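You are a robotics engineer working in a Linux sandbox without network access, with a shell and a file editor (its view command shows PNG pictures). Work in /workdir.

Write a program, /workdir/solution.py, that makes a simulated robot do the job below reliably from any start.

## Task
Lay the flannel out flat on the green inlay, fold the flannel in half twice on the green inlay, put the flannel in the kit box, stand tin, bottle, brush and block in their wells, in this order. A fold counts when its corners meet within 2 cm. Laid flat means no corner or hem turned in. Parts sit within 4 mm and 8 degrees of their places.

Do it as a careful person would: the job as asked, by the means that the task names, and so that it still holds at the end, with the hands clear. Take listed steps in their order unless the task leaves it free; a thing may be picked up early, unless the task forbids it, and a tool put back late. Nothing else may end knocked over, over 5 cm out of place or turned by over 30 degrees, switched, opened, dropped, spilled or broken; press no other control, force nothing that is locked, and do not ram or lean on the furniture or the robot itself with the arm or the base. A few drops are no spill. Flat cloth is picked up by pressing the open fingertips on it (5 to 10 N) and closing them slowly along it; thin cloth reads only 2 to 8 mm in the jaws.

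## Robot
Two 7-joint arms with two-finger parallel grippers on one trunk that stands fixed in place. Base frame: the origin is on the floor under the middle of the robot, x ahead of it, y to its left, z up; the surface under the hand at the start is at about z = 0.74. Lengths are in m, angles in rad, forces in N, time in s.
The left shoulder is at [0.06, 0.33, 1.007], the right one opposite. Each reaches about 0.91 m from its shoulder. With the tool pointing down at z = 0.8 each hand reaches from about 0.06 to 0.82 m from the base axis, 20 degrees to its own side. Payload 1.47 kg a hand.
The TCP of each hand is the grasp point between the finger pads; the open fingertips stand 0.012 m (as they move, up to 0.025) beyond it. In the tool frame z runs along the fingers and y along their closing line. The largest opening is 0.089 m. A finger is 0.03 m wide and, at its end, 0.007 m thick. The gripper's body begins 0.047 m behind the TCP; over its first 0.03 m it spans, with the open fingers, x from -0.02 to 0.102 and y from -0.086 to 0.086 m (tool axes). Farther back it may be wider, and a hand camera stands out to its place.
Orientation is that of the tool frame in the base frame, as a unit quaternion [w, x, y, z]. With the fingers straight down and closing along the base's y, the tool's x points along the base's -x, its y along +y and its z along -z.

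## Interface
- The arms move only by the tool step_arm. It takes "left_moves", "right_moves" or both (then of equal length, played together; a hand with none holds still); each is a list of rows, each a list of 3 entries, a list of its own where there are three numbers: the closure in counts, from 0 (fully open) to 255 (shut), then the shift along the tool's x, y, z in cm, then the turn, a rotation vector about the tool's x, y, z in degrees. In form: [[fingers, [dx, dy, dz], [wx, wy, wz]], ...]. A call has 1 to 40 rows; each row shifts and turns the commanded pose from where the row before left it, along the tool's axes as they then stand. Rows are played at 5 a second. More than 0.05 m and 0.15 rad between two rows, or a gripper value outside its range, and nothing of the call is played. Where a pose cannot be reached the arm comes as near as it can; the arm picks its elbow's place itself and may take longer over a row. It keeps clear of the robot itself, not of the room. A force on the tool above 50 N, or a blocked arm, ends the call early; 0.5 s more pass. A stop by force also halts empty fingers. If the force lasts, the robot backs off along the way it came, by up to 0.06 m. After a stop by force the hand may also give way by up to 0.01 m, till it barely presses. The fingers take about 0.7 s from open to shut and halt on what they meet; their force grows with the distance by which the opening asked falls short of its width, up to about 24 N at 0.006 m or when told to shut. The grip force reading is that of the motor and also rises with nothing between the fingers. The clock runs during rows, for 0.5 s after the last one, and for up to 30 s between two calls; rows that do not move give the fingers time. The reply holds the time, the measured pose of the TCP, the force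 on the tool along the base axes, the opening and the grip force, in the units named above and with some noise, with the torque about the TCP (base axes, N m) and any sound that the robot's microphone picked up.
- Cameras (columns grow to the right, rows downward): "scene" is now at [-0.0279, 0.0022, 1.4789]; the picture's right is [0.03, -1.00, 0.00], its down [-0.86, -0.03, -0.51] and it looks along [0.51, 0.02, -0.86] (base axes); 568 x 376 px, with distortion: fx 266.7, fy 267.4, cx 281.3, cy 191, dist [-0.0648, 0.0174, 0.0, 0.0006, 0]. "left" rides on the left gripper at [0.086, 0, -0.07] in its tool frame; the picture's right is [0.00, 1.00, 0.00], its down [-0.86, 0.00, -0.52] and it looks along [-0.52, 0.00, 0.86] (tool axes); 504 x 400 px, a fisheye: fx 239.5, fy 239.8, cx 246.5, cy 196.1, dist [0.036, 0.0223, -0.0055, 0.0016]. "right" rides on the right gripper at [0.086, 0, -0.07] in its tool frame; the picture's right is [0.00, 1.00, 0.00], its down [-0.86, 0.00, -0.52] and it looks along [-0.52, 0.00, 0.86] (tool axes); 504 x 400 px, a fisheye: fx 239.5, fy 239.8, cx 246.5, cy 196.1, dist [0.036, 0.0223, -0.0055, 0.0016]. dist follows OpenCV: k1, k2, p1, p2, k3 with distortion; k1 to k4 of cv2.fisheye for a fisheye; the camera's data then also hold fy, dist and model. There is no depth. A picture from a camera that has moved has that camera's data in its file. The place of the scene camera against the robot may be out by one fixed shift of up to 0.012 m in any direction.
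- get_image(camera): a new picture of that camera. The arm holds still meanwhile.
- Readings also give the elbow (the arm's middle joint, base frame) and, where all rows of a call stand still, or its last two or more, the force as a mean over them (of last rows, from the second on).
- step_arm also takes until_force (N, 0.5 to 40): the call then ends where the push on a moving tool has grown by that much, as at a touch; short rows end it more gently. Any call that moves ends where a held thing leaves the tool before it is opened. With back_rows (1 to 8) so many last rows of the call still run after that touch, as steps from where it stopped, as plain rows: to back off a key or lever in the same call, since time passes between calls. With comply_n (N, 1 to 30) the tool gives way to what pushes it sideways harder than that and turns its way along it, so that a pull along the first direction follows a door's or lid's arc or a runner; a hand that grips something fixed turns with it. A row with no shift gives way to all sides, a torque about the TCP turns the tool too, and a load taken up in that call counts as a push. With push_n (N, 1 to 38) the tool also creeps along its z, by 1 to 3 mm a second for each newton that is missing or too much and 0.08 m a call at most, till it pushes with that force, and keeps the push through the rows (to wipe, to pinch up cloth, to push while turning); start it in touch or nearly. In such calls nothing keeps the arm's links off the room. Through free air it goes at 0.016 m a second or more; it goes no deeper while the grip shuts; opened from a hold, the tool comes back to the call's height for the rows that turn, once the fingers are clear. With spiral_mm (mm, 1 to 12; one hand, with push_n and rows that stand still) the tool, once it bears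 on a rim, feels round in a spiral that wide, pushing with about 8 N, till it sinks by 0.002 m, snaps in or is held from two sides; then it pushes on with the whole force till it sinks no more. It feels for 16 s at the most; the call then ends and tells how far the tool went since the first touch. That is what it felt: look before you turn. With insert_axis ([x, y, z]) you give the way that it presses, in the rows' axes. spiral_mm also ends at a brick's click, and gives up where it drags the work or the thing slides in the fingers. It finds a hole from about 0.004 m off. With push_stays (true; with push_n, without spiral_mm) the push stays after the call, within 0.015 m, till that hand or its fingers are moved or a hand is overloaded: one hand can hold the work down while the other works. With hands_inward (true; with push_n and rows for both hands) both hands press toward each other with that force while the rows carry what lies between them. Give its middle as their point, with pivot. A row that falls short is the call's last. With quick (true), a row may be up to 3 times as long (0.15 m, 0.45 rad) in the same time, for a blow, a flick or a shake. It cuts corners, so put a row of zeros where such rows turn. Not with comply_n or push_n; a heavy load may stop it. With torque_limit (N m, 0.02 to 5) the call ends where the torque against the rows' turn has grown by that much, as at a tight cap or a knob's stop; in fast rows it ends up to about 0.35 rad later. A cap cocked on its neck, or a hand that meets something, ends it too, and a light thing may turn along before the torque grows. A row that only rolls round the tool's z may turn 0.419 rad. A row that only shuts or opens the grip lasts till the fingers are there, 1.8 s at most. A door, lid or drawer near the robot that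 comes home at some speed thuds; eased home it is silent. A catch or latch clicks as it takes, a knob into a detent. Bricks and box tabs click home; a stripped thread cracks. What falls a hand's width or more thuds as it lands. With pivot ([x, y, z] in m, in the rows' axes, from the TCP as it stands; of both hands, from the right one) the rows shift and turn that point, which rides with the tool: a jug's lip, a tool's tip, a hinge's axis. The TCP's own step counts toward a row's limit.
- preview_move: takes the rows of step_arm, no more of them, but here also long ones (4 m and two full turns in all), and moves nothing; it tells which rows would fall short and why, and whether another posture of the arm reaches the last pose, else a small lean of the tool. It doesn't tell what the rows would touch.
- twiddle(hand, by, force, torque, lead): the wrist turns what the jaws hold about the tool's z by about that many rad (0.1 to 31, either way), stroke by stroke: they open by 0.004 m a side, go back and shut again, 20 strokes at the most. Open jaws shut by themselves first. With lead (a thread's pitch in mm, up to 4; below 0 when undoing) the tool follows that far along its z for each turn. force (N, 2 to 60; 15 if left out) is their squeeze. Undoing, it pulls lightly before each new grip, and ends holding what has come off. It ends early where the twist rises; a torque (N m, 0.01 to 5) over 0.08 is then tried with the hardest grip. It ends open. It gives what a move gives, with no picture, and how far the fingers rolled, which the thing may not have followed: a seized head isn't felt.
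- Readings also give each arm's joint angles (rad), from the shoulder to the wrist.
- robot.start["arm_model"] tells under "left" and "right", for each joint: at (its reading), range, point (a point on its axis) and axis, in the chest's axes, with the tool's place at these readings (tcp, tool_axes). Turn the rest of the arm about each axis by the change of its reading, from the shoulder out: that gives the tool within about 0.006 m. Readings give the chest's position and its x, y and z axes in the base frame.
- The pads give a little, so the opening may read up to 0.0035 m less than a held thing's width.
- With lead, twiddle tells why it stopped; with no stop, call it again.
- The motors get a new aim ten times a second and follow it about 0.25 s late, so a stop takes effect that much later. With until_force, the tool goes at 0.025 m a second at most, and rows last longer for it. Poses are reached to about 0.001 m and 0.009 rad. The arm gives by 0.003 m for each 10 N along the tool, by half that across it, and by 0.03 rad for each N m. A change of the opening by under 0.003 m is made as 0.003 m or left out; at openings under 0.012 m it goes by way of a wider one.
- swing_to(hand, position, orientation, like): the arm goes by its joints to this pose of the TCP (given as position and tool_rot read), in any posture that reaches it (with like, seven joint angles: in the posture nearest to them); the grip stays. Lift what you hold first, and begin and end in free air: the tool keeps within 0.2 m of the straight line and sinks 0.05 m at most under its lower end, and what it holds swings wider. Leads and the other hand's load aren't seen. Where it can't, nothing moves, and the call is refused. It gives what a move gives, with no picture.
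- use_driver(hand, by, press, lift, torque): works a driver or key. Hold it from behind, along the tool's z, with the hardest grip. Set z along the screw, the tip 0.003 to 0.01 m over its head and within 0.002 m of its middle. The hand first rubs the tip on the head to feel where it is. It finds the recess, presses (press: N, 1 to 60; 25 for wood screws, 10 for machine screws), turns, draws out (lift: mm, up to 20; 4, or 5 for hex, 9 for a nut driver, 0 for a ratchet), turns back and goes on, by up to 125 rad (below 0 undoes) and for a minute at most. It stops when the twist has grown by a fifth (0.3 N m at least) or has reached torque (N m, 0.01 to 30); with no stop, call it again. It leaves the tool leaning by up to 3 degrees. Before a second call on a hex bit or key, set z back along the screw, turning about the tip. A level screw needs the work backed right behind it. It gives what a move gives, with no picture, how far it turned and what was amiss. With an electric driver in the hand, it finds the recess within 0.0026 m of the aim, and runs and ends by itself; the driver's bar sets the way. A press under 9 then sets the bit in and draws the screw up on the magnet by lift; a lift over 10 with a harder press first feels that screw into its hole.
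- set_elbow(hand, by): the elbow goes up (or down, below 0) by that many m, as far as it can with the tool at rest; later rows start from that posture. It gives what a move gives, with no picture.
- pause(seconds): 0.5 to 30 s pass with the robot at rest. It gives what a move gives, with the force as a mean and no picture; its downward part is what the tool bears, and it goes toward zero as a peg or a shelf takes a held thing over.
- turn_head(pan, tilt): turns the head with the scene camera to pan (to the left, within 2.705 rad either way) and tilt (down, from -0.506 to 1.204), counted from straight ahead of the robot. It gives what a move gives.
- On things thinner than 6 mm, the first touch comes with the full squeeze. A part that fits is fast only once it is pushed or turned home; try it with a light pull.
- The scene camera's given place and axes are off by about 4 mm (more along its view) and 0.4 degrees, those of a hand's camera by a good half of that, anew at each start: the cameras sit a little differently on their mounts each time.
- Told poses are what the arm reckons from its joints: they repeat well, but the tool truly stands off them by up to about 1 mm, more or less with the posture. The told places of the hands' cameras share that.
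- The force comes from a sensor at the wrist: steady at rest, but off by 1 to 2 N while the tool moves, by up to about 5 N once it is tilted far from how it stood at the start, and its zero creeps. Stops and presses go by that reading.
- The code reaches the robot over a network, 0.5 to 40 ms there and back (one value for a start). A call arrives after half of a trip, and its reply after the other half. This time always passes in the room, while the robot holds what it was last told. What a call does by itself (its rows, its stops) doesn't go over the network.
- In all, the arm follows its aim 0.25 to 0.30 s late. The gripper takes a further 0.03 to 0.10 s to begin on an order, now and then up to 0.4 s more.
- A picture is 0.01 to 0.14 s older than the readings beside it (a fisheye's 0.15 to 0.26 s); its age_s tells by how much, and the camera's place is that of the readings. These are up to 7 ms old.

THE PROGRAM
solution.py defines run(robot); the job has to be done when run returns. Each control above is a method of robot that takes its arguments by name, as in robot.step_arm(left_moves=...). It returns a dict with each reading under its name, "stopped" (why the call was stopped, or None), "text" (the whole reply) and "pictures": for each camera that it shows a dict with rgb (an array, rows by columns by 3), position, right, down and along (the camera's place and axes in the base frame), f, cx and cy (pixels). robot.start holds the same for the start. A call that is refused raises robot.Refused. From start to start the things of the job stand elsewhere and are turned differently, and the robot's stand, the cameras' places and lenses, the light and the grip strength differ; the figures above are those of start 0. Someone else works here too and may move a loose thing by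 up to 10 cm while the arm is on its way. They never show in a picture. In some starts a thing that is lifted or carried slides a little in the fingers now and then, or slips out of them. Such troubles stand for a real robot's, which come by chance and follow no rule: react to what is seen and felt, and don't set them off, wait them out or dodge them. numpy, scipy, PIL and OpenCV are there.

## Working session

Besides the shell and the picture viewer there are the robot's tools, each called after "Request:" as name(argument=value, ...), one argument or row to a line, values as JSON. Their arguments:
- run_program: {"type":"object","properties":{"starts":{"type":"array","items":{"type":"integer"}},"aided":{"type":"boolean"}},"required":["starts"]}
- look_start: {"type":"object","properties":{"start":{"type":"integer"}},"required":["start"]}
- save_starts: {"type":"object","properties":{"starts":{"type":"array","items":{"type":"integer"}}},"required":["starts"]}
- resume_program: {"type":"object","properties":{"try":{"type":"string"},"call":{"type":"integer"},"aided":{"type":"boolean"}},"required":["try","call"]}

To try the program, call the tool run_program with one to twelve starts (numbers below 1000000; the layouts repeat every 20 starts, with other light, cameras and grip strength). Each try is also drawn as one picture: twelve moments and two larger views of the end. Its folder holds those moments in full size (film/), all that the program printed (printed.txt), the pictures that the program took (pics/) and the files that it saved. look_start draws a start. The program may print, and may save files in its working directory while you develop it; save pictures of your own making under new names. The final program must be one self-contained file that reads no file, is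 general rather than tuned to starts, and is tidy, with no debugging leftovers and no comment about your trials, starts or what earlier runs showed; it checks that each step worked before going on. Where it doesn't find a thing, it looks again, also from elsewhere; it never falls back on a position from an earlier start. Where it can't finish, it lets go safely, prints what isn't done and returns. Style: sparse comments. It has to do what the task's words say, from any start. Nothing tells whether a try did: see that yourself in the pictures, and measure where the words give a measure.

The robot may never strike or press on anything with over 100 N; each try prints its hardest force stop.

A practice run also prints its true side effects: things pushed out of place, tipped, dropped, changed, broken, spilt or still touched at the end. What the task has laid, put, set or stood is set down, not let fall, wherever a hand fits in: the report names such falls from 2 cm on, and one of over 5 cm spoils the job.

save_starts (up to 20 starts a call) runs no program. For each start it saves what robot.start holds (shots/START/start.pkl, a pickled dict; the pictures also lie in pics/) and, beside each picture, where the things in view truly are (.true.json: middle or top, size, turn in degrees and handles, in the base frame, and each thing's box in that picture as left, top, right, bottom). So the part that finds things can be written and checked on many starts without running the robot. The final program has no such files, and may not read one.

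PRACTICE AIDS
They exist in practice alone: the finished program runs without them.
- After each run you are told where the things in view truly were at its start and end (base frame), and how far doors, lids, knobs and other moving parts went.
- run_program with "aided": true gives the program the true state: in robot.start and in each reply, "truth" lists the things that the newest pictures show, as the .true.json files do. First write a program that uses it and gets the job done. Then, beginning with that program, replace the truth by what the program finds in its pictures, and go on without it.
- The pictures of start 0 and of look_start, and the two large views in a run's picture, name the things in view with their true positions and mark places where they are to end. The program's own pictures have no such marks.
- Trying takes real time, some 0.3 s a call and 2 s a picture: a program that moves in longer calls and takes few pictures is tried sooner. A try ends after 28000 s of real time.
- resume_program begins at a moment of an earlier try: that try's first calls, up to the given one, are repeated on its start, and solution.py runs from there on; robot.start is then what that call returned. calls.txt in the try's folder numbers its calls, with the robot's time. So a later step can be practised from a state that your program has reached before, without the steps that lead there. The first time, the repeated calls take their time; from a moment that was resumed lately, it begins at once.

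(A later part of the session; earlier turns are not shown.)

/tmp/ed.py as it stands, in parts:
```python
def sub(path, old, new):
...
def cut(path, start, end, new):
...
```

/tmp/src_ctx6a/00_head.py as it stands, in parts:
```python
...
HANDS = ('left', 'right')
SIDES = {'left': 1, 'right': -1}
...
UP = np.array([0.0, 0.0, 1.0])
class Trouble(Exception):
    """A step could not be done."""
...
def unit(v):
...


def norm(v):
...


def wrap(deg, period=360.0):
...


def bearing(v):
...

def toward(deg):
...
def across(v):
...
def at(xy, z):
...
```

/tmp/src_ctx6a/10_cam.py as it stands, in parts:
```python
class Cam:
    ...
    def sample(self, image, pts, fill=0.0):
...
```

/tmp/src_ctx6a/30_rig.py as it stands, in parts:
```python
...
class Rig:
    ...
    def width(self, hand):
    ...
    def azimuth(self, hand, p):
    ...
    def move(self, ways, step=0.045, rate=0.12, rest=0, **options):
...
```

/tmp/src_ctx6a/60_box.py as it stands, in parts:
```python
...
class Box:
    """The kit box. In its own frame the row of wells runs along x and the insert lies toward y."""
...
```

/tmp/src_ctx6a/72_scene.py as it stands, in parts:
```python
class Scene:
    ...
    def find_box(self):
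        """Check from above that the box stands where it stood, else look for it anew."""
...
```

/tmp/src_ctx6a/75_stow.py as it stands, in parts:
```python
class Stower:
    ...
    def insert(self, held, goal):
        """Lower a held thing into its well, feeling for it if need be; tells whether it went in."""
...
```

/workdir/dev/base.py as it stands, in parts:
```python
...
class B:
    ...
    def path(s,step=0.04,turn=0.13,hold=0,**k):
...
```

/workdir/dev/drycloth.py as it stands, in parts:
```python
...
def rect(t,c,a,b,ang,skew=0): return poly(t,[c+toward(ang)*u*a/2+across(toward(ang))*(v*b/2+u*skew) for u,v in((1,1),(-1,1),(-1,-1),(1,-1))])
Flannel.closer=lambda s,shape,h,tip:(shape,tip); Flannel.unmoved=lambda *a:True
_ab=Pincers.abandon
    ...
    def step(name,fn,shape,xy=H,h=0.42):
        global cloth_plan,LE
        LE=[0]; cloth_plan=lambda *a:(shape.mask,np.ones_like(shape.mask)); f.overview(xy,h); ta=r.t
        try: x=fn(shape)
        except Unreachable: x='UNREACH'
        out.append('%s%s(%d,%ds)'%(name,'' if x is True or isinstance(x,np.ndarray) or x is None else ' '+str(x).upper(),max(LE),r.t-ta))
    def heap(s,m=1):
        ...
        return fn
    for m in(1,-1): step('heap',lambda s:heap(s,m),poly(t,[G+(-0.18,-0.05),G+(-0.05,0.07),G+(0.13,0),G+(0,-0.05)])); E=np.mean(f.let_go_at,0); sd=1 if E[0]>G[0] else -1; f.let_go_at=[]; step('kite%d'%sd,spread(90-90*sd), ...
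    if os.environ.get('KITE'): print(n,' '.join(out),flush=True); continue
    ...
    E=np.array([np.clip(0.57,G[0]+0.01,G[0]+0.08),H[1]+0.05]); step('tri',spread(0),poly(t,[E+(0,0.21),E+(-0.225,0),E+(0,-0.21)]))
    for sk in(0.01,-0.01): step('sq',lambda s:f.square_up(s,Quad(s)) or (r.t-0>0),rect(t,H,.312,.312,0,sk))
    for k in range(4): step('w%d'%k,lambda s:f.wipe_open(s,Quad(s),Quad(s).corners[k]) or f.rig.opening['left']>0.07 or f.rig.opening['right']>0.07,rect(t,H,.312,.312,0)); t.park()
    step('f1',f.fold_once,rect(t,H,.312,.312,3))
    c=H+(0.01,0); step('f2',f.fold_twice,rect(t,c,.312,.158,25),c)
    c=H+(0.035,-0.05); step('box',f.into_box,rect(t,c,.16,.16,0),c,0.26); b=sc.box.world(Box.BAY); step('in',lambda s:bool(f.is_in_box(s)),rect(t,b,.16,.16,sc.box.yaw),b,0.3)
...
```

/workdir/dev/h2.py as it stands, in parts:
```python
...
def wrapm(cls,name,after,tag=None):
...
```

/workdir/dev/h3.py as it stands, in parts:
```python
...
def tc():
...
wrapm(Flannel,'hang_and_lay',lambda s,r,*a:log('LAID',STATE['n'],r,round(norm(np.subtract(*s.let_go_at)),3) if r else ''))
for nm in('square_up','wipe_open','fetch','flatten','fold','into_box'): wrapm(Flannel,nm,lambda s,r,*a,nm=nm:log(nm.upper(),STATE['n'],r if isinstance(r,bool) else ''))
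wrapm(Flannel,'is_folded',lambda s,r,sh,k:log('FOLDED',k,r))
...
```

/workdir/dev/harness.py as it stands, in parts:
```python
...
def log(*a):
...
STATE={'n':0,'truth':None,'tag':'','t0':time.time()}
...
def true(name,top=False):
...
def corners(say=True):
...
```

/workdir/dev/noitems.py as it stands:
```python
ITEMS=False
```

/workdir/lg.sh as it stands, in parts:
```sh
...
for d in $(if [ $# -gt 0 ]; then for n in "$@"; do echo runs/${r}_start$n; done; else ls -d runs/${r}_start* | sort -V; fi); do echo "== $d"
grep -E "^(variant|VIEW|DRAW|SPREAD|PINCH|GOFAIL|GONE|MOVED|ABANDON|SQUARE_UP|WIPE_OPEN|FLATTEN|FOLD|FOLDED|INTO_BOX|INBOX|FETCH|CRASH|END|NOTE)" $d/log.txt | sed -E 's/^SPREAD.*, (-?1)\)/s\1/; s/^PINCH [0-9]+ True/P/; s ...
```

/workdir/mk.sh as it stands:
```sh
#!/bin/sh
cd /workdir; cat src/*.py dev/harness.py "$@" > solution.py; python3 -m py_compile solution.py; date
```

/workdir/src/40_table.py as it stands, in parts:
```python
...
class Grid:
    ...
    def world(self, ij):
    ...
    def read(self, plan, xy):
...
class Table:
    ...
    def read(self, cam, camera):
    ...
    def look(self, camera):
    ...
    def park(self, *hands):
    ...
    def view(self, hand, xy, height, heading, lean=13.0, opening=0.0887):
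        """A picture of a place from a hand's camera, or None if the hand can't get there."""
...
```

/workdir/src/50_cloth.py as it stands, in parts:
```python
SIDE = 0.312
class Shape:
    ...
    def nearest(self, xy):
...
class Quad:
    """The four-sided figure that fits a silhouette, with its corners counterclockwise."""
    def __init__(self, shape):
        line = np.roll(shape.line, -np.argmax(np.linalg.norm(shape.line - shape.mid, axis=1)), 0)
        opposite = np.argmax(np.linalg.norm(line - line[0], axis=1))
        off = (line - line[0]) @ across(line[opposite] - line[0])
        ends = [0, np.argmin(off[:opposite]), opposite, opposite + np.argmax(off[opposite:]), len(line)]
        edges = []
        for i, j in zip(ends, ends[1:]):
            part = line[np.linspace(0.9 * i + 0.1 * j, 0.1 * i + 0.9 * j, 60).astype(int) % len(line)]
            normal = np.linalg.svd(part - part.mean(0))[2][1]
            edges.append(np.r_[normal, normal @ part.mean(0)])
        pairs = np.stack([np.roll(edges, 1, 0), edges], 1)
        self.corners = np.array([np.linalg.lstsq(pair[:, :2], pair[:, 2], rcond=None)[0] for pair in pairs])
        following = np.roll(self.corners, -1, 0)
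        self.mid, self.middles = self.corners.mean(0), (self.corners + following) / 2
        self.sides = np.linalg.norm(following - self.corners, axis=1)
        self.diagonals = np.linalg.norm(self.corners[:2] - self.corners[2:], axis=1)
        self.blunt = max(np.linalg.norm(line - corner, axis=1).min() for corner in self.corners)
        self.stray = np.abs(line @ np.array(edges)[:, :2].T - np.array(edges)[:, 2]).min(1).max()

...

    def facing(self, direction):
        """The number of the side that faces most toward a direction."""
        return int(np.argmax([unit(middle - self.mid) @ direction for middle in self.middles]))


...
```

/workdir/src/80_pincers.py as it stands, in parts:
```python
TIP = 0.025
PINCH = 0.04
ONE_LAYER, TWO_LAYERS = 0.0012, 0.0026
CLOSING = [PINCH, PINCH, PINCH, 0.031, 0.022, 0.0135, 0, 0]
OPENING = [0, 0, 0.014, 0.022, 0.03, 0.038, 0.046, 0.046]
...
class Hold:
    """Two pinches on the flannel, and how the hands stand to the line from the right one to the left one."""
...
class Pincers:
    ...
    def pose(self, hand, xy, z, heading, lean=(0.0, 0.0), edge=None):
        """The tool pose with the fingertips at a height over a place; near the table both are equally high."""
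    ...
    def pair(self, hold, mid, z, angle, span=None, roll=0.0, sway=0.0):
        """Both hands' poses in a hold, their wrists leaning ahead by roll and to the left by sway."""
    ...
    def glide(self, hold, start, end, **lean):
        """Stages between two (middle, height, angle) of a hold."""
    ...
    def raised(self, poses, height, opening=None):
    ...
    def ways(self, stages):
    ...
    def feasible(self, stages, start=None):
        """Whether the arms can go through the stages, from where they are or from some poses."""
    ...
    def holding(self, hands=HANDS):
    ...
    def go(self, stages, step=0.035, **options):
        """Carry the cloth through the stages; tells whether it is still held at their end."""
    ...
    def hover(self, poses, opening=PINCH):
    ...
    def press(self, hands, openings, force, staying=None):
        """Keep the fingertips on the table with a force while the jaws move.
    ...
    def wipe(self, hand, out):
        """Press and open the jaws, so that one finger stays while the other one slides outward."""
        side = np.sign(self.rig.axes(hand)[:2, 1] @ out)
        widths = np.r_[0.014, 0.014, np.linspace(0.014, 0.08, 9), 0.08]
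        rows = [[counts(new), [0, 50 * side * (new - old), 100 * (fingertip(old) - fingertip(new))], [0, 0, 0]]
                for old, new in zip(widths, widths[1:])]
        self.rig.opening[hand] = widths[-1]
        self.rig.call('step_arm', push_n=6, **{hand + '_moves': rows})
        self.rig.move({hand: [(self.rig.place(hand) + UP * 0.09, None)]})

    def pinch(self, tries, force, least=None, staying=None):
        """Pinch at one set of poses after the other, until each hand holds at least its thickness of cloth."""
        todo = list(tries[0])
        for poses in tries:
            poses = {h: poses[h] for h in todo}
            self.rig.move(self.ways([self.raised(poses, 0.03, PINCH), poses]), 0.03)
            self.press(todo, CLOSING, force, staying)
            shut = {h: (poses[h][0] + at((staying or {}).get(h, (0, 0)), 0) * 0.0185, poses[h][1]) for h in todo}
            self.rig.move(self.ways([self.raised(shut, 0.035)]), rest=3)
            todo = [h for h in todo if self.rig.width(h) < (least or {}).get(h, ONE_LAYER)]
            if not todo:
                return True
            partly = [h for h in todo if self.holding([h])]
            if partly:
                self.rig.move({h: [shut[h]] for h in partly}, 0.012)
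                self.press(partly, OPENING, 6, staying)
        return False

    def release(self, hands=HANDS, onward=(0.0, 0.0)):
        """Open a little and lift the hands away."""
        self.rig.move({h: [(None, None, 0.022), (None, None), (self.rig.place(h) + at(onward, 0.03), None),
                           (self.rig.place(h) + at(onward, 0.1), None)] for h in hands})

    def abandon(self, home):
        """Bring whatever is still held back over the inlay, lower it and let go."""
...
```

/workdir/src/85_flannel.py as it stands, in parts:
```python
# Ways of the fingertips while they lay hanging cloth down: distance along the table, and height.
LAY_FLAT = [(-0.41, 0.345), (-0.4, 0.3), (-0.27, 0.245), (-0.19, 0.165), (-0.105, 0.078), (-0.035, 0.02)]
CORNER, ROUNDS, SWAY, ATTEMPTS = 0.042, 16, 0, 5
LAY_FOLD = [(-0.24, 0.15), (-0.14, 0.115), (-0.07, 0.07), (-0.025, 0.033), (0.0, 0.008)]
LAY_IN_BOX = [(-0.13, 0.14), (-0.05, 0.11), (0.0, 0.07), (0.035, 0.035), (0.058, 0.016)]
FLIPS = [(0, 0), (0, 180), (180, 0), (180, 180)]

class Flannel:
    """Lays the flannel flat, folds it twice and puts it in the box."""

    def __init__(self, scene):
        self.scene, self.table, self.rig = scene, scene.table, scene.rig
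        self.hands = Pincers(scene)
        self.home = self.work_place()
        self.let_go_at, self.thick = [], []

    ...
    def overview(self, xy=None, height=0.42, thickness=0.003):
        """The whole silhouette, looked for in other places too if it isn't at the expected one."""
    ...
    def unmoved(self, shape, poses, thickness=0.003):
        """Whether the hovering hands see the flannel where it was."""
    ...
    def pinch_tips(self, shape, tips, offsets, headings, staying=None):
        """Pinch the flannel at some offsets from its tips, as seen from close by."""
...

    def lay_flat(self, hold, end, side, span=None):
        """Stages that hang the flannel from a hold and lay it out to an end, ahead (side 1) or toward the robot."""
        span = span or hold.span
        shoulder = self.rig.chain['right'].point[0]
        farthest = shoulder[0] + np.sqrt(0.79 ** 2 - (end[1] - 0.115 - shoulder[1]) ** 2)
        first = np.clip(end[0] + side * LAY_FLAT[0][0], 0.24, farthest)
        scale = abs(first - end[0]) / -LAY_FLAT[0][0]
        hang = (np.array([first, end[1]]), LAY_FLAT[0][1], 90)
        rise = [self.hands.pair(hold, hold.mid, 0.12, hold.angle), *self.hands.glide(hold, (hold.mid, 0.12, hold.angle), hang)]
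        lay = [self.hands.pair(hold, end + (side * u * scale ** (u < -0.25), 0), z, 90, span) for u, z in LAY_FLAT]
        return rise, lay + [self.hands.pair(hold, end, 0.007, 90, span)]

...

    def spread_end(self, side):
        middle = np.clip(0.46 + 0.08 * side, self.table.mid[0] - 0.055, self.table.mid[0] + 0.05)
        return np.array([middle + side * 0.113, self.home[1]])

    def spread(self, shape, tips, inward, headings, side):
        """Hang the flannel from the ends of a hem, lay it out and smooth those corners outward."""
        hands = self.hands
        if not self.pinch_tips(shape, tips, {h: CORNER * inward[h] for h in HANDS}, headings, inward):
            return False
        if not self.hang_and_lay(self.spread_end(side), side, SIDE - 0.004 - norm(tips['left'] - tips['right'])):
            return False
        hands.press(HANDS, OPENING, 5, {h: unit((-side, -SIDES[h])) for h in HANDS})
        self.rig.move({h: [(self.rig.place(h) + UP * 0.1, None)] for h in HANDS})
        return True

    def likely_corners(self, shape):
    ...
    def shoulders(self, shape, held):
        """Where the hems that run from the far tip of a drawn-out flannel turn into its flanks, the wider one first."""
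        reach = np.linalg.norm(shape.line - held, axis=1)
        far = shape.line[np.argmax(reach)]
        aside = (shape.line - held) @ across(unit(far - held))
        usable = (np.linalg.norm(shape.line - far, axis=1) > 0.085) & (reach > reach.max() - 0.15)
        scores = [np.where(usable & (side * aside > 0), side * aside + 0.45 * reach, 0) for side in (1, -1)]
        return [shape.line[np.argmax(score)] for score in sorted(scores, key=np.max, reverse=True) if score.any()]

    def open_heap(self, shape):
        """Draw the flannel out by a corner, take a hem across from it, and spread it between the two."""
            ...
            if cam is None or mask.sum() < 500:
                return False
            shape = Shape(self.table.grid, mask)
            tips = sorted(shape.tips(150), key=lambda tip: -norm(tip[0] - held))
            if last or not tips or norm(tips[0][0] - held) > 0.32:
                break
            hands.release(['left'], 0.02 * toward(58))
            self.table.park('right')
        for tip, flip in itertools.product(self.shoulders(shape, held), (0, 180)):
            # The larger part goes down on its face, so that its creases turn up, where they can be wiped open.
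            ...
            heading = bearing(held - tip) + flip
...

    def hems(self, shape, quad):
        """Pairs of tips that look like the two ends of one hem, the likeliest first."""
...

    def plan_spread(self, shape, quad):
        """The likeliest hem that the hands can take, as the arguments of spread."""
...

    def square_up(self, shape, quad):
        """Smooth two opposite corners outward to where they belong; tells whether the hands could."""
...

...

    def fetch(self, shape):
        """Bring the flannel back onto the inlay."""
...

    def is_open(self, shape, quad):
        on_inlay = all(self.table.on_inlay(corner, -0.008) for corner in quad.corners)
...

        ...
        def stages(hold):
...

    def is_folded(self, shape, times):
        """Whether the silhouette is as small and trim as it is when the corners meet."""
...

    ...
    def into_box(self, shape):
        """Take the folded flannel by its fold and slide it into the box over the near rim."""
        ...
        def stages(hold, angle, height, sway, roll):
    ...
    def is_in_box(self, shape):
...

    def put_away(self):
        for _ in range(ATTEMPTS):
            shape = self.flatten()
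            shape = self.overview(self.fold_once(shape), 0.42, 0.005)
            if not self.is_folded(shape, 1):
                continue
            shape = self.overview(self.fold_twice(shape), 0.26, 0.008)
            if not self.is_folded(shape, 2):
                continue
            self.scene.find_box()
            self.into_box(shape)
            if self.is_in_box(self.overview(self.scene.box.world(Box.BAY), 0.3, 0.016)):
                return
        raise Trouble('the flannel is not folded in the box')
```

```bash
cd /workdir && cp -r src /tmp/src_ctx7a && cat > /tmp/e1.py <<'E'
import sys; sys.path.insert(0,'/tmp')
from ed import *
# quad
sub('50_cloth.py',"""        self.blunt = max(np.linalg.norm(line - corner, axis=1).min() for corner in self.corners)
""","""        ways = (following - self.corners) / self.sides[:, None]
        self.outward = np.array([unit(way) for way in np.roll(ways, 1, 0) - ways])
        self.gaps = np.array([np.linalg.norm(line - corner, axis=1).min() for corner in self.corners])
        self.blunt = self.gaps.max()
""")
sub('50_cloth.py',"""    def facing(self, direction):""","""    def corner_at(self, xy):
        return int(np.argmin(np.linalg.norm(self.corners - xy, axis=1)))

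    def facing(self, direction):""")
# pinch
cut('80_pincers.py',"    def pinch(self, tries, force","    def release(",'''    def lift(self, hands, height, **options):
        self.rig.move({h: [(self.rig.place(h) + UP * height, None)] for h in hands}, **options)

    def pinch(self, tries, force, taken=None, staying=None):
        """Pinch at one set of poses after the other, until each hand holds cloth and passes the test taken."""
        todo = list(tries[0])
        for poses in tries:
            poses = {h: poses[h] for h in todo}
            self.rig.move(self.ways([self.raised(poses, 0.03, PINCH), poses]), 0.03)
            self.press(todo, CLOSING, force, staying)
            self.lift(todo, 0.04, rest=3)
            todo = [h for h in todo if self.rig.width(h) < ONE_LAYER or (taken and not taken(h))]
            if not todo:
                return True
            self.unpinch([h for h in todo if self.holding([h])], staying)
        return False

    def unpinch(self, hands, staying=None):
        """Put a pinch back and smooth it out."""
        if hands:
            self.lift(hands, self.table.z + TIP + 0.006 - min(self.rig.place(h)[2] for h in hands), step=0.012)
            self.press(hands, OPENING, 6, staying)
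            self.lift(hands, 0.03)

''')
sub('80_pincers.py',"""        self.rig.move({hand: [(self.rig.place(hand) + UP * 0.09, None)]})
""","""        self.lift([hand], 0.09)
""")
F='85_flannel.py'
cut(F,"LAY_FLAT =","LAY_FOLD =","CORNER, ROUNDS, ATTEMPTS = 0.042, 16, 5\n")
cut(F,"    def lay_flat(self","    def spread_end",'''    def lay_flat(self, hold, end, side, span=None, drop=0.27):
        """Stages that hang the flannel from a hold and lay it out to an end, ahead (side 1) or toward the robot."""
        span = span or hold.span
        shoulder = self.rig.chain['right'].point[0]
        farthest = shoulder[0] + np.sqrt(0.79 ** 2 - (end[1] - 0.115 - shoulder[1]) ** 2)
        run = np.array([np.clip(end[0] - side * (drop + 0.14), 0.24, farthest) - end[0], 0.0])
        hang = (end + run, drop + 0.075, 90)
        rise = [self.hands.pair(hold, hold.mid, 0.12, hold.angle), *self.hands.glide(hold, (hold.mid, 0.12, hold.angle), hang)]
        way = [(1.0, hang[1]), (0.98, drop + 0.02), (0.55, drop - 0.055), (0.3, 0.42 * drop), (0.08, 0.022), (0.0, 0.007)]
        return rise, [self.hands.pair(hold, end + u * run, z, 90, span) for u, z in way]

    def hang_and_lay(self, end, side, slack):
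        """Lift what both hands hold, take up the slack between them and lay it out."""
        hands, rig = self.hands, self.rig
        hold = Hold(hands.poses())
        if not hands.go(self.lay_flat(hold, end, side)[0], 0.04, rest=2):
            return False
        span = hold.span
        if slack > 0.008:
            before = norm(rig.place('left') - rig.place('right'))
            felt = rig.move(hands.ways(self.lay_flat(hold, end, side, span + slack)[1][:1]), 0.02, until_force=2.0)
            span += norm(rig.place('left') - rig.place('right')) - before - (0.006 if felt else 0.0)
        if not hands.holding() or not hands.go(self.lay_flat(hold, end, side, span)[1]):
            return False
        self.let_go_at = [rig.place(h)[:2] for h in HANDS]
        return True

''')
sub(F,"""        self.rig.move({h: [(self.rig.place(h) + UP * 0.1, None)] for h in HANDS})
        return True
""","""        hands.lift(HANDS, 0.1)
        return True
""")
sub(F,'''into its flanks, the wider one first."""''','''into its flanks, the better one first."""''')
sub(F,"side * aside + 0.45 * reach, 0)","side * (aside - 0.008) + 0.45 * reach, 0)")
cut(F,"        for tip, flip in itertools.product(self.shoulders","    def hems(",'''        end = np.array([np.clip(0.57, self.table.mid[0] + 0.07, self.table.mid[0] + 0.17), self.home[1] + 0.03])
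        shoulders = self.shoulders(shape, held)
        for tip in shoulders:
            heading = self.second_heading(tip, end)
            if heading is None or not self.pinch_tips(shape, {'right': tip}, {'right': 0.0}, {'right': heading}):
                continue
            if self.rig.width('right') > 0.003 and tip is not shoulders[-1]:
                hands.unpinch(['right'])
            elif self.hang_and_lay(end, 1, 0.35 - Hold(hands.poses()).span):
                hands.release(HANDS, (0.02, 0.0))
                return True
            else:
                break
        return False

    def second_heading(self, tip, end):
        """How the right hand can pinch a tip, so that both hands can then lay the flannel out."""
        hands = self.hands
        for flip in (0, 180):
            heading = bearing(self.rig.place('left')[:2] - tip) + flip
            try:
                pinch = {'left': hands.poses()['left'], 'right': hands.pose('right', tip, 0.004, heading)}
                if hands.feasible(sum(self.lay_flat(Hold(pinch), end, 1), []), pinch):
                    return heading
            except Unreachable:
                pass
        return None

''')
cut(F,"    def square_up(self","    def fetch(",'''    def smooth(self, shape, spots, shifts, thickness=0.003):
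        """Press the flannel at two spots and slide the fingers on by some shifts; tells whether the hands could."""
        hands, order = self.hands, np.argsort(-spots[:, 1])
        line = bearing(np.subtract(*spots[order]))
        for turns in itertools.product((90, -90, 0, 180), repeat=2):
            try:
                down, out = ({h: hands.pose(h, spots[i] + slide * shifts[i], thickness, line + by)
                              for h, i, by in zip(HANDS, order, turns)} for slide in (0, 1))
            except Unreachable:
                continue
            if hands.feasible([out, hands.raised(out, 0.09)], down):
                if hands.hover(down, 0.02) and self.unmoved(shape, down, thickness):
                    self.rig.move(hands.ways([down]), 0.03)
                    self.rig.move(hands.ways([down] * 2 + [out] * 3), 0.003, push_n=6)
                    hands.lift(HANDS, 0.09, step=0.02)
                return True
        return False

    def stretch(self, shape):
        """Smooth opposite corners outward to where they belong, for as long as that helps."""
        misfit = np.inf
        for _ in range(4):
            quad = Quad(shape)
            shifts = quad.shifts(SIDE)
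            if np.abs(shifts).max() < 0.004 or norm(shifts) > 0.9 * misfit or not self.is_open(shape):
                break
            ends, misfit = np.argmin(quad.diagonals) + np.array([0, 2]), norm(shifts)
            spots = np.array([shape.nearest(quad.corners[k]) - 0.03 * quad.outward[k] for k in ends])
            if not self.smooth(shape, spots, shifts[ends] + 0.003 * quad.outward[ends]):
                break
            shape = self.overview()
        return shape

    def wipe_open(self, shape, quad, k):
        """Pin the flannel with one finger while the other one wipes a turned-in corner outward."""
        hands, out = self.hands, quad.outward[k]
        start = quad.corners[k] - (0.022 + 2 * max(quad.gaps[k], 0.012)) * out
        for hand, by in itertools.product(HANDS if start[1] > self.home[1] else HANDS[::-1], (90, -90)):
            try:
                down = {hand: hands.pose(hand, start, 0.003, bearing(out) + by, 2 * out)}
            except Unreachable:
                continue
            p, R = down[hand]
            self.table.park(*set(HANDS) - {hand})
            if abs(wrap(bearing(out) + by - self.rig.azimuth(hand, start))) < 150 and hands.feasible(
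                    [{hand: (p + at(0.035 * out, 0), R, 0.08)}], down):
                if hands.hover(down, 0.014) and self.unmoved(shape, down):
                    self.rig.move(hands.ways([down]), 0.03)
                    hands.wipe(hand, out)
                return

    def wipe_corners(self, shape, places):
        """Wipe the corners at some places, each for as long as it helps."""
        quad = Quad(shape)
        for place in places:
            for _ in range(3):
                before = quad.gaps[quad.corner_at(place)]
                self.wipe_open(shape, quad, quad.corner_at(place))
                shape = self.overview()
                quad = Quad(shape)
                if not 0.01 < quad.gaps[quad.corner_at(place)] < before - 0.004:
                    break
        return shape

    def suspects(self, quad):
        """The corners that seem to be turned in, or whose hem does, the worst first."""
        lack = quad.gaps + 0.7 * np.maximum(SIDE - 0.008 - np.minimum(quad.sides, np.roll(quad.sides, 1)), 0)
        return [quad.corners[k] for k in np.argsort(-lack) if lack[k] > 0.011]

    def turn_over(self, shape, place):
        """Lay the flannel on its other face, where what was turned under at a corner can be wiped open."""
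        quad = Quad(shape)
        k = quad.corner_at(place)
        for hem in sorted((k, k - 1), key=lambda i: -abs(quad.middles[i][0] - quad.mid[0])):
            a, b = sorted((shape.nearest(0.27 * quad.corners[(hem + i) % 4] + 0.73 * quad.corners[(hem + j) % 4])
                           for i, j in ((0, -1), (1, 2))), key=lambda end: -end[1])
            side = -1 if across(a - b) @ (quad.mid - a) > 0 else 1
            end = self.spread_end(-side) + (side * 0.226, 0)
            if self.drape(shape, ridge(a, b), lambda hold: self.lay_flat(hold, end, side, drop=0.21), (0.02 * side, 0)):
                self.let_go_at = [self.rig.place(h)[:2] for h in HANDS]
                shape = self.overview()
                quad = Quad(shape)
                trailing = np.argsort(side * quad.corners[:, 0])[:2]
                blunt = [i for i in trailing if quad.gaps[i] > 0.01]
                return self.wipe_corners(shape, quad.corners[blunt or trailing])
            shape = self.overview()
            if not self.is_open(shape):
                break
        return shape

''')
cut(F,"    def is_open(self","    def is_folded(",'''    def is_open(self, shape):
        quad = Quad(shape)
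        on_inlay = all(self.table.on_inlay(corner, -0.008) for corner in quad.corners)
        return on_inlay and shape.area > 0.7 * SIDE ** 2 and quad.sides.min() > 0.215 and quad.blunt < 0.06

    def is_flat(self, shape, leeway=1.0):
        quad = Quad(shape)
        return max(np.abs(quad.sides - SIDE).max() / 0.014, quad.blunt / 0.013, quad.stray / 0.012) < leeway

    def flatten(self, shape):
        """Work the flannel until it lies flat and square; gives its silhouette."""
        spreads = turns = 0
        for _ in range(ROUNDS):
            try:
                if self.is_open(shape):
                    shape = self.stretch(shape)
                    if shape.area > 0.82 * SIDE ** 2 and self.suspects(Quad(shape)):
                        shape = self.stretch(self.wipe_corners(shape, self.suspects(Quad(shape))))
                    if self.is_open(shape) and self.is_flat(shape, 1 + 0.15 * turns):
                        return shape
                    if self.is_open(shape) and shape.area > 0.82 * SIDE ** 2 and turns % 3 < 2:
                        quad = Quad(shape)
                        shape, spreads = self.turn_over(shape, (self.suspects(quad) or quad.corners)[0]), 0
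                    turns += 1
                plan = shape.area > (0.42, 0.6, 9)[spreads] * SIDE ** 2 and self.plan_spread(shape, Quad(shape))
                spreads = spreads + 1 if plan else 0
                if plan:
                    done = self.spread(shape, *plan)
                elif self.table.on_inlay(shape.mid, 0.04):
                    done = self.open_heap(shape)
                else:
                    done = self.fetch(shape)
            except Unreachable:
                done = False
            if not done:
                self.hands.abandon(self.home)
            shape = self.overview()
        raise Trouble('the flannel does not lie flat')

    def drape(self, shape, spots, stages, onward, apart=0.0, taken=None):
        """Pinch a ridge up between two spots, go through the stages(hold) that lift and lay it, and let it go."""
        hands, e = self.hands, unit(np.subtract(*spots[0]))
        for flips in [(0, 180)] if apart else FLIPS:
            try:
                tries = [{h: hands.pose(h, xy, 0.003, bearing(e) + flip, -SIDES[h] * apart * e)
                          for h, xy, flip in zip(HANDS, ends, flips)} for ends in spots]
                if not hands.feasible(sum(stages(Hold(tries[0], apart)), []), tries[0]):
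                    continue
            except Unreachable:
                continue
            try:
                if hands.hover(tries[0]) and self.unmoved(shape, tries[0]) and hands.pinch(tries, 9, taken):
                    rise, lay = stages(Hold(hands.poses(), apart))
                    if hands.go(rise, 0.03, rest=2) and hands.go(lay, 0.028):
                        hands.release(HANDS, onward)
                        return True
            except Unreachable:
                pass
            hands.abandon(self.home)
            break
        return False

    def lay_folded(self, hold, mid, angle, rolls):
        """Stages that hang the flannel in two halves from a hold and lay it down with the fold at a place."""
        hands, onward = self.hands, toward(angle - 90)
        rise = [hands.pair(hold, hold.mid, z, hold.angle) for z in (0.09, 0.17)]
        rise += hands.glide(hold, (hold.mid, 0.175, hold.angle), (mid + LAY_FOLD[0][0] * onward, 0.175, angle))
        return rise, [hands.pair(hold, mid + u * onward, z, angle, roll=roll) for (u, z), roll in zip(LAY_FOLD, rolls)]

    def fold_once(self, shape):
        quad = Quad(shape)
        k = quad.facing(toward(88))
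        ends = quad.middles[[k, k - 2]] + 0.004 * across(unit(quad.middles[k] - quad.mid))
        mid = self.home + (0.01, 0) + 0.06 * toward(-65)
        self.drape(shape, ridge(*ends), lambda hold: self.lay_folded(hold, mid, 25, (0, 0, 5, 10, 15)), 0.02 * toward(-65))
        return self.overview(mid - 0.06 * toward(-65), 0.42, 0.005)

    def fold_twice(self, shape):
        quad = Quad(shape)
        k = min(np.argsort(quad.sides)[2:], key=lambda side: -quad.middles[side] @ toward(115))
        hem, e = quad.middles[k], across(unit(quad.middles[k - 1] - quad.middles[k - 3]))
        e *= np.sign(e @ toward(115))
        spots = [(hem - inset * e, hem - 0.146 * e) for inset in (0.004, 0.002, 0.006, 0.0)]
        mid = self.home + (0.09, -0.05)

        def taken(hand):
            return hand == 'right' or self.is_lifted(hand, hem - 0.008 * e)

        self.drape(shape, spots, lambda hold: self.lay_folded(hold, mid, 90, (0,) * 5), (0, 0), 15.0, taken)
        return self.overview(mid - (0.055, 0), 0.26, 0.008)

    def is_lifted(self, hand, xy):
        """Whether a hand sees the bare inlay at a place under its pinch."""
        cam = self.table.look(hand)
        spots = [at(xy + 0.003 * toward(angle), self.table.z + 0.002) for angle in range(0, 360, 45)]
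        return np.median(cam.sample(cam.red, np.array(spots))) < 0.2

''')
cut(F,"    def put_away(",None,'''    def put_away(self):
        shape = self.overview()
        for _ in range(ATTEMPTS):
            shape = self.align(self.fold_once(self.flatten(shape)))
            if not self.is_folded(shape, 1):
                continue
            shape = self.fold_twice(shape)
            if not self.is_folded(shape, 2):
                continue
            self.scene.find_box()
            self.into_box(shape)
            shape = self.overview(self.scene.box.world(Box.BAY), 0.3, 0.016)
            if self.is_in_box(shape):
                return
        raise Trouble('the flannel is not folded in the box')
''')
sub(F,'''class Flannel:''','''def ridge(a, b):
    """Pairs of spots to pinch just within two hems, each pair a little deeper."""
    return [(a - inset * unit(a - b), b + inset * unit(a - b)) for inset in (0.013, 0.018, 0.024)]


class Flannel:''')
E
python /tmp/e1.py && cat src/10_cam.py | sed -n 1,67p
```

```text
class Cam:
    """A picture with its camera's place and lens."""

    def __init__(self, pic):
        self.rgb = np.ascontiguousarray(pic['rgb'])
        self.pos = np.array(pic['position'], float)
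        axes = np.array([pic['right'], pic['down'], pic['along']], float).T
        u, _, vt = np.linalg.svd(axes)
        self.rot = u @ vt
        self.told = (self.pos, self.rot)
        self.f = np.array([pic['f'], pic.get('fy', pic['f'])], float)
        self.c = np.array([pic['cx'], pic['cy']], float)
        self.k = np.zeros(5)
        dist = np.array(pic.get('dist', []), float)
        self.k[:len(dist)] = dist
        self.fisheye = pic.get('model') == 'fisheye'
        self.h, self.w = self.rgb.shape[:2]

    def mounted(self, error):
        """Move the camera by its mount's error: a shift and a turn in the camera's own axes."""
        self.pos = self.told[0] + self.told[1] @ error[:3]
        self.rot = self.told[1] @ turn(error[3:])
        return self

    def sample(self, image, pts, fill=0.0):
        px = self.project(pts)
        return ndimage.map_coordinates(image.astype(np.float32), [px[..., 1], px[..., 0]], order=1, cval=fill)

    def project(self, pts):
        q = (np.asarray(pts, float) - self.pos) @ self.rot
        k = self.k
        if self.fisheye:
            r = np.hypot(q[..., 0], q[..., 1]) + 1e-12
            t = np.minimum(np.arctan2(r, q[..., 2]), 1.6)
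            t2 = t * t
            xy = q[..., :2] * (t * (1 + t2 * (k[0] + t2 * (k[1] + t2 * (k[2] + t2 * k[3])))) / r)[..., None]
        else:
            z = np.maximum(q[..., 2], 1e-3)
            x, y = q[..., 0] / z, q[..., 1] / z
            r2 = np.minimum(x * x + y * y, 4.0)
            s = 1 + r2 * (k[0] + r2 * (k[1] + r2 * k[4]))
            xy = np.stack([x * s + 2 * k[2] * x * y + k[3] * (r2 + 2 * x * x),
                           y * s + k[2] * (r2 + 2 * y * y) + 2 * k[3] * x * y], -1)
        return xy * self.f + self.c

    def rays(self, px):
        px = np.asarray(px, float)
        xy = (px - self.c) / self.f
        k = self.k
        if self.fisheye:
            rd = np.linalg.norm(xy, axis=-1) + 1e-12
            t = rd.copy()
            for _ in range(12):
                t2 = t * t
                t = rd / (1 + t2 * (k[0] + t2 * (k[1] + t2 * (k[2] + t2 * k[3]))))
            d = np.concatenate([xy * (np.sin(t) / rd)[..., None], np.cos(t)[..., None]], -1)
        else:
            u = cv2.undistortPoints(xy.reshape(-1, 1, 2), np.eye(3), k).reshape(xy.shape)
            d = np.concatenate([u, np.ones_like(u[..., :1])], -1)
            d /= np.linalg.norm(d, axis=-1, keepdims=True)
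        return d @ self.rot.T

    def on_plane(self, px, z):
        d = self.rays(px)
        return self.pos + d * ((z - self.pos[2]) / np.minimum(d[..., 2], -1e-3))[..., None]
```

```bash
cd /workdir && cat > /tmp/e2.py <<'E'
import sys; sys.path.insert(0,'/tmp')
from ed import *
sub('85_flannel.py',"    def fold_twice(self","    def align(self, shape):\n        return shape\n\n    def fold_twice(self")
p='/workdir/dev/drycloth.py'; s=open(p).read()
s=s.replace("Flannel.unmoved=lambda *a:True","Flannel.unmoved=lambda *a:True; Flannel.is_lifted=lambda *a:True\nfor nm in('smooth','drape'):\n    def w(s,*a,f=getattr(Flannel,nm),nm=nm,**k):\n        x=f(s,*a,**k)\n        if not x: out.append('NO'+nm)\n        return x\n    setattr(Flannel,nm,w)")
s=s.replace("isinstance(x,np.ndarray)","isinstance(x,Shape)")
s=s.replace("lambda s:f.square_up(s,Quad(s)) or (r.t-0>0)","f.stretch").replace("Quad(s).corners[k]) or f.rig","k) or f.rig")
s=s.replace("    step('f1'","    for sx in(1,-1): step('turn%d'%sx,lambda s:f.turn_over(s,H+(sx*0.15,0.15)),rect(t,H,.312,.312,-5*sx))\n    step('f1'")
s=s.replace("; step('f2'","; step('al',lambda s:f.smooth(s,np.array([c+0.045*toward(115)+u*0.13*toward(25) for u in(1,-1)]),np.array([0.01*toward(115)]*2)),rect(t,c,.312,.158,25),c); step('f2'")
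s=s.replace("for m in(1,-1): step('heap'","for m in(1,-1): step('heap'")
open(p,'w').write(s)
p='/workdir/dev/h3.py'; s=open(p).read()
s=s.replace("('square_up','wipe_open','fetch','flatten','fold','into_box')","('smooth','wipe_open','turn_over','fetch','flatten','drape','into_box')")
s+="""wrapm(Flannel,'is_lifted',lambda s,r,h,xy:log('LIFTED',STATE['n'],r,s.rig.width(h),tc()),'lift')
wrapm(Pincers,'unpinch',lambda s,r,h,*a:h and log('UNPINCH',STATE['n']))
"""
open(p,'w').write(s)
p='/workdir/lg.sh'; s=open(p).read()
s=s.replace("SQUARE_UP|","SMOOTH|TURN_OVER|DRAPE|LIFTED|UNPINCH|").replace("s/^SQUARE_UP [0-9]+ True/SQ/","s/^SMOOTH [0-9]+ True/SM/")
open(p,'w').write(s)
E
python /tmp/e2.py; (python dev/drycloth.py 0 1 2 3 4 5 6 7 8 9 > /tmp/d1.txt 2>&1 &  python dev/drycloth.py 10 11 12 13 14 15 16 17 18 19 > /tmp/d2.txt 2>&1; wait); cat /tmp/d1.txt /tmp/d2.txt | sed -E 's/,[0-9]+s\)/)/g'
```

```text
0 [0.47 0.1 ] -0.02 heap(0) kite1(23) heap(0) kite1(23) near(23) far(0) L(23) R(23) tri(23) sq(0) sq(0) w0 TRUE(0) w1 TRUE(0) w2 TRUE(0) w3 TRUE(0) turn1(0) turn-1(23) f1(14) al(0) f2(14) box(14) in(0) fetch FALSE(0) short 0 gap 0.021 sw 26 17s
1 [0.48 0.16] 0.0 heap(0) kite1(32) heap(0) kite1(32) near(32) far(0) L(32) R(32) tri(32) sq(0) sq(0) w0 TRUE(0) w1 TRUE(0) w2 TRUE(0) w3 TRUE(0) turn1(0) turn-1(29) f1(14) al(0) f2(14) box(14) in(0) fetch FALSE(0) short 0 gap 0.008 sw 24 21s
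2 [0.52 0.05] -0.03 heap(8) kite1(29) heap(8) kite1(29) near(29) far(0) L(29) R(29) tri(29) sq(0) sq(0) w0 TRUE(0) w1 TRUE(0) w2 TRUE(0) w3 TRUE(0) turn1(0) turn-1(23) f1(16) al(0) f2(14) box(14) in(0) fetch FALSE(0) short 0 gap 0.031 sw 19 23s
3 [0.47 0.15] 0.0 heap(0) kite1(29) heap(0) kite1(29) near(29) far(0) L(29) R(29) tri(29) sq(0) sq(0) w0 TRUE(0) w1 TRUE(0) w2 TRUE(0) w3 TRUE(0) turn1(0) turn-1(29) f1(14) al(0) f2(14) box(24) in(0) fetch FALSE(0) short 0 gap 0.008 sw 22 21s
4 [0.48 0.09] 0.07 heap(0) kite1(29) heap(0) kite1(29) near(32) far(0) L(32) R(32) tri(32) sq(0) sq(0) w0 TRUE(0) w1 TRUE(0) w2 TRUE(0) w3 TRUE(0) turn1(0) turn-1(29) f1(14) al(0) f2(14) box(14) in(0) fetch FALSE(0) short 0 gap 0.008 sw 23 21s
5 [0.58 0.05] -0.03 heap(14) kite1(38) heap(14) kite1(38) near(38) far(0) L(38) R(38) tri(38) sq(0) sq(0) w0 TRUE(0) w1 TRUE(0) w2 TRUE(0) w3 TRUE(0) turn1(0) turn-1(23) f1(28) al(0) f2(14) box(23) in(0) fetch FALSE(0) short 0 gap 0.013 sw 18 27s
6 [0.62 0.21] -0.03 heap(20) kite1(38) heap(14) kite1(38) near(38) far(23) L FALSE(0) R(38) tri(38) sq(0) sq(0) w0 TRUE(0) w1 TRUE(0) w2 TRUE(0) w3 TRUE(0) turn1(11) turn-1(29) f1(17) al(0) f2(16) box(21) in(0) fetch FALSE(0) short 0 gap 0.033 sw 10 34s
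7 [0.47 0.16] 0.02 heap(0) kite1(32) heap(0) kite1(32) near(32) far(0) L FALSE(0) R(32) tri(32) sq(0) sq(0) w0 TRUE(0) w1 TRUE(0) w2 TRUE(0) w3 TRUE(0) turn1(0) turn-1(29) f1(14) al(0) f2(14) box(14) in(0) fetch FALSE(0) short 0 gap 0.008 sw 27 26s
8 [0.53 0.2 ] -0.02 heap(0) kite1(38) heap(0) kite1(38) near(38) far(5) L FALSE(0) R(38) tri(38) sq(0) sq(0) w0 TRUE(0) w1 TRUE(0) w2 TRUE(0) w3 TRUE(0) turn1(0) turn-1(29) f1(14) al(0) f2(14) box(21) in(0) fetch FALSE(0) short 0 gap 0.008 sw 22 30s
9 [0.51 0.2 ] 0.01 heap(0) kite1(38) heap(0) kite1(38) near(38) far(8) L FALSE(0) R(38) tri(38) sq(0) sq(0) w0 TRUE(0) w1 TRUE(0) w2 TRUE(0) w3 TRUE(0) turn1(0) turn-1(29) f1(14) al(0) f2(14) box(21) in(0) fetch FALSE(0) short 0 gap 0.008 sw 24 29s
10 [0.53 0.15] 0.04 heap(0) kite1(38) heap(0) kite1(38) near(38) far(5) L FALSE(0) R(38) tri(38) sq(0) sq(0) w0 TRUE(0) w1 TRUE(0) w2 TRUE(0) w3 TRUE(0) turn1(0) turn-1(29) f1(14) al(0) f2(14) box(14) in(0) fetch FALSE(0) short 0 gap 0.008 sw 25 28s
11 [0.46 0.14] 0.02 heap(0) kite1(29) heap(0) kite1(29) near(29) far(0) L(29) R(29) tri(29) sq(0) sq(0) w0 TRUE(0) w1 TRUE(0) w2 TRUE(0) w3 TRUE(0) turn1(0) turn-1(26) f1(14) al(0) f2(14) box(14) in(0) fetch FALSE(0) short 0 gap 0.008 sw 21 18s
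12 [0.47 0.15] 0.07 heap(0) kite1(35) heap(0) kite1(35) near(35) far(5) L FALSE(0) R(35) tri(38) sq(0) sq(0) w0 TRUE(0) w1 TRUE(0) w2 TRUE(0) w3 TRUE(0) turn1(0) turn-1(29) f1(14) al(0) f2(14) box(14) in(0) fetch FALSE(0) short 0 gap 0.008 sw 25 25s
13 [0.48 0.21] -0.01 heap(0) kite1(35) heap(0) kite1(35) near(35) far(2) L FALSE(0) R(35) tri(35) sq(0) sq(0) w0 TRUE(0) w1 TRUE(0) w2 TRUE(0) w3 TRUE(0) turn1(0) turn-1(29) f1(14) al(0) f2(14) box(21) in(0) fetch FALSE(0) short 0 gap 0.008 sw 25 25s
14 [0.53 0.19] 0.04 heap(0) kite1(38) heap(0) kite1(38) near(38) far(11) L FALSE(0) R(38) tri(38) sq(0) sq(0) w0 TRUE(0) w1 TRUE(0) w2 TRUE(0) w3 TRUE(0) turn1(0) turn-1(29) f1(14) al(0) f2(14) box(21) in(0) fetch FALSE(0) short 0 gap 0.008 sw 22 29s
15 [0.52 0.09] 0.01 heap(0) kite1(32) heap(0) kite1(32) near(32) far(0) L(32) R(32) tri(35) sq(0) sq(0) w0 TRUE(0) w1 TRUE(0) w2 TRUE(0) w3 TRUE(0) turn1(0) turn-1(29) f1(14) al(0) f2(14) box(29) in(0) fetch FALSE(0) short 0 gap 0.016 sw 20 24s
16 [0.57 0.15] -0.03 heap(0) kite1(38) heap(0) kite1(38) near(38) far(0) L(38) R(38) tri(38) sq(0) sq(0) w0 TRUE(0) w1 TRUE(0) w2 TRUE(0) w3 TRUE(0) turn1(0) turn-1(29) f1(14) al(0) f2(14) box(35) in(0) fetch FALSE(0) short 0 gap 0.011 sw 14 26s
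17 [0.47 0.15] 0.03 heap(0) kite1(32) heap(0) kite1(32) near(32) far(0) L FALSE(0) R(32) tri(32) sq(0) sq(0) w0 TRUE(0) w1 TRUE(0) w2 TRUE(0) w3 TRUE(0) turn1(0) turn-1(29) f1(14) al(0) f2(14) box(14) in(0) fetch FALSE(0) short 0 gap 0.008 sw 26 25s
18 [0.47 0.14] -0.01 heap(0) kite1(26) heap(0) kite1(26) near(26) far(0) L(26) R(26) tri(29) sq(0) sq(0) w0 TRUE(0) w1 TRUE(0) w2 TRUE(0) w3 TRUE(0) turn1(0) turn-1(26) f1(14) al(0) f2(14) box(21) in(0) fetch FALSE(0) short 0 gap 0.008 sw 19 18s
19 [0.51 0.15] 0.02 heap(0) kite1(38) heap(0) kite1(38) near(38) far(2) L FALSE(0) R(38) tri(38) sq(0) sq(0) w0 TRUE(0) w1 TRUE(0) w2 TRUE(0) w3 TRUE(0) turn1(0) turn-1(29) f1(14) al(0) f2(14) box(14) in(0) fetch FALSE(0) short 0 gap 0.008 sw 19 30s
```

```bash
cd /workdir && cat > dev/x9.py <<'E'
LIMIT=1650
_ov=Flannel.overview
def overview(self,*a,**k):
    if STATE.get('flat') and time.time()-STATE['t0']>LIMIT: raise Trouble('time')
    return _ov(self,*a,**k)
Flannel.overview=overview
_fl=Flannel.flatten
def flatten(self,s):
    STATE['flat']=True; s=_fl(self,s); STATE['flat']=False
    C=np.array(true('flannel')['own_corners']); STATE['top']=np.argsort(C[:,0])[:2]; STATE['C']=C; log('NOTE flat',C); return s
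Flannel.flatten=flatten
def pairs():
    C=np.array(true('flannel')['own_corners'])[:,:2]; T=STATE['top']; out=[]
    for t in T:
        b=[k for k in ((t+1)%4,(t-1)%4) if k not in T][0]; out.append((C[t],C[b]))
    return sorted(out,key=lambda p:p[0][0])
def rel(): return [[int(round(1e3*(t-b)@toward(a))) for a in(115,25)] for t,b in pairs()]
def peek(self,tag,eye,h,heading,lean,op=0.0887):
    STATE['tag']=tag; return self.table.view('left',eye-0.1*h*toward(heading),h,heading,lean,op)
def align(self,shape):
    log('NOTE fold1',rel())
    if not self.is_folded(shape,1): return shape
    e,u=toward(115),toward(25)
    for rep in range(2):
        q=Quad(shape); hem=q.middles[q.facing(e)]
        peek(self,'hemA',hem+0.11*e,0.17,115,-15)
        peek(self,'hemB',hem+0.08*e,0.11,115,-5)
        if rep==0:
            for s in(-1,1): peek(self,'hemC',hem+0.16*e+s*0.13*u,0.11,115,-15)
        P=pairs(); d=np.array([b-0.005*e-t for t,b in P])
        if rep or np.linalg.norm(d,axis=1).max()<0.004: break
        spots=np.array([t-0.022*e-s*0.022*u for (t,b),s in zip(P,(-1,1))])
        self.rig.move({'left':[(self.rig.place('left')+UP*0.08,None)]})
        self.smooth(shape,spots,d,0.005)
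        shape=self.overview(shape.mid,0.42,0.005); log('NOTE aligned',np.round(d*1e3).tolist(),rel(),'bottom moved',[np.round(1e3*(b1-b0)).tolist() for (_,b0),(_,b1) in zip(P,pairs())])
    self.rig.move({'left':[(self.rig.place('left')+UP*0.08,None)]})
    return shape
Flannel.align=align
_f2=Flannel.fold_twice
def fold_twice(self,shape):
    shape=_f2(self,shape); log('NOTE fold2',np.array(true('flannel')['own_corners']))
    if shape.area<0.33*SIDE**2:
        q=Quad(shape); c=q.corners[q.corner_at(q.mid+(-1,1))]
        peek(self,'stackA',c+(-0.07,0.08),0.12,110,-10); peek(self,'stackB',c+(0.04,0.1),0.12,90,-10)
        self.rig.move({'left':[(self.rig.place('left')+UP*0.1,None)]})
    return shape
Flannel.fold_twice=fold_twice
ATTEMPTS=3
E
./mk.sh dev/h2.py dev/h3.py dev/noitems.py dev/x9.py
```

```text
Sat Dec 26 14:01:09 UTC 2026
```

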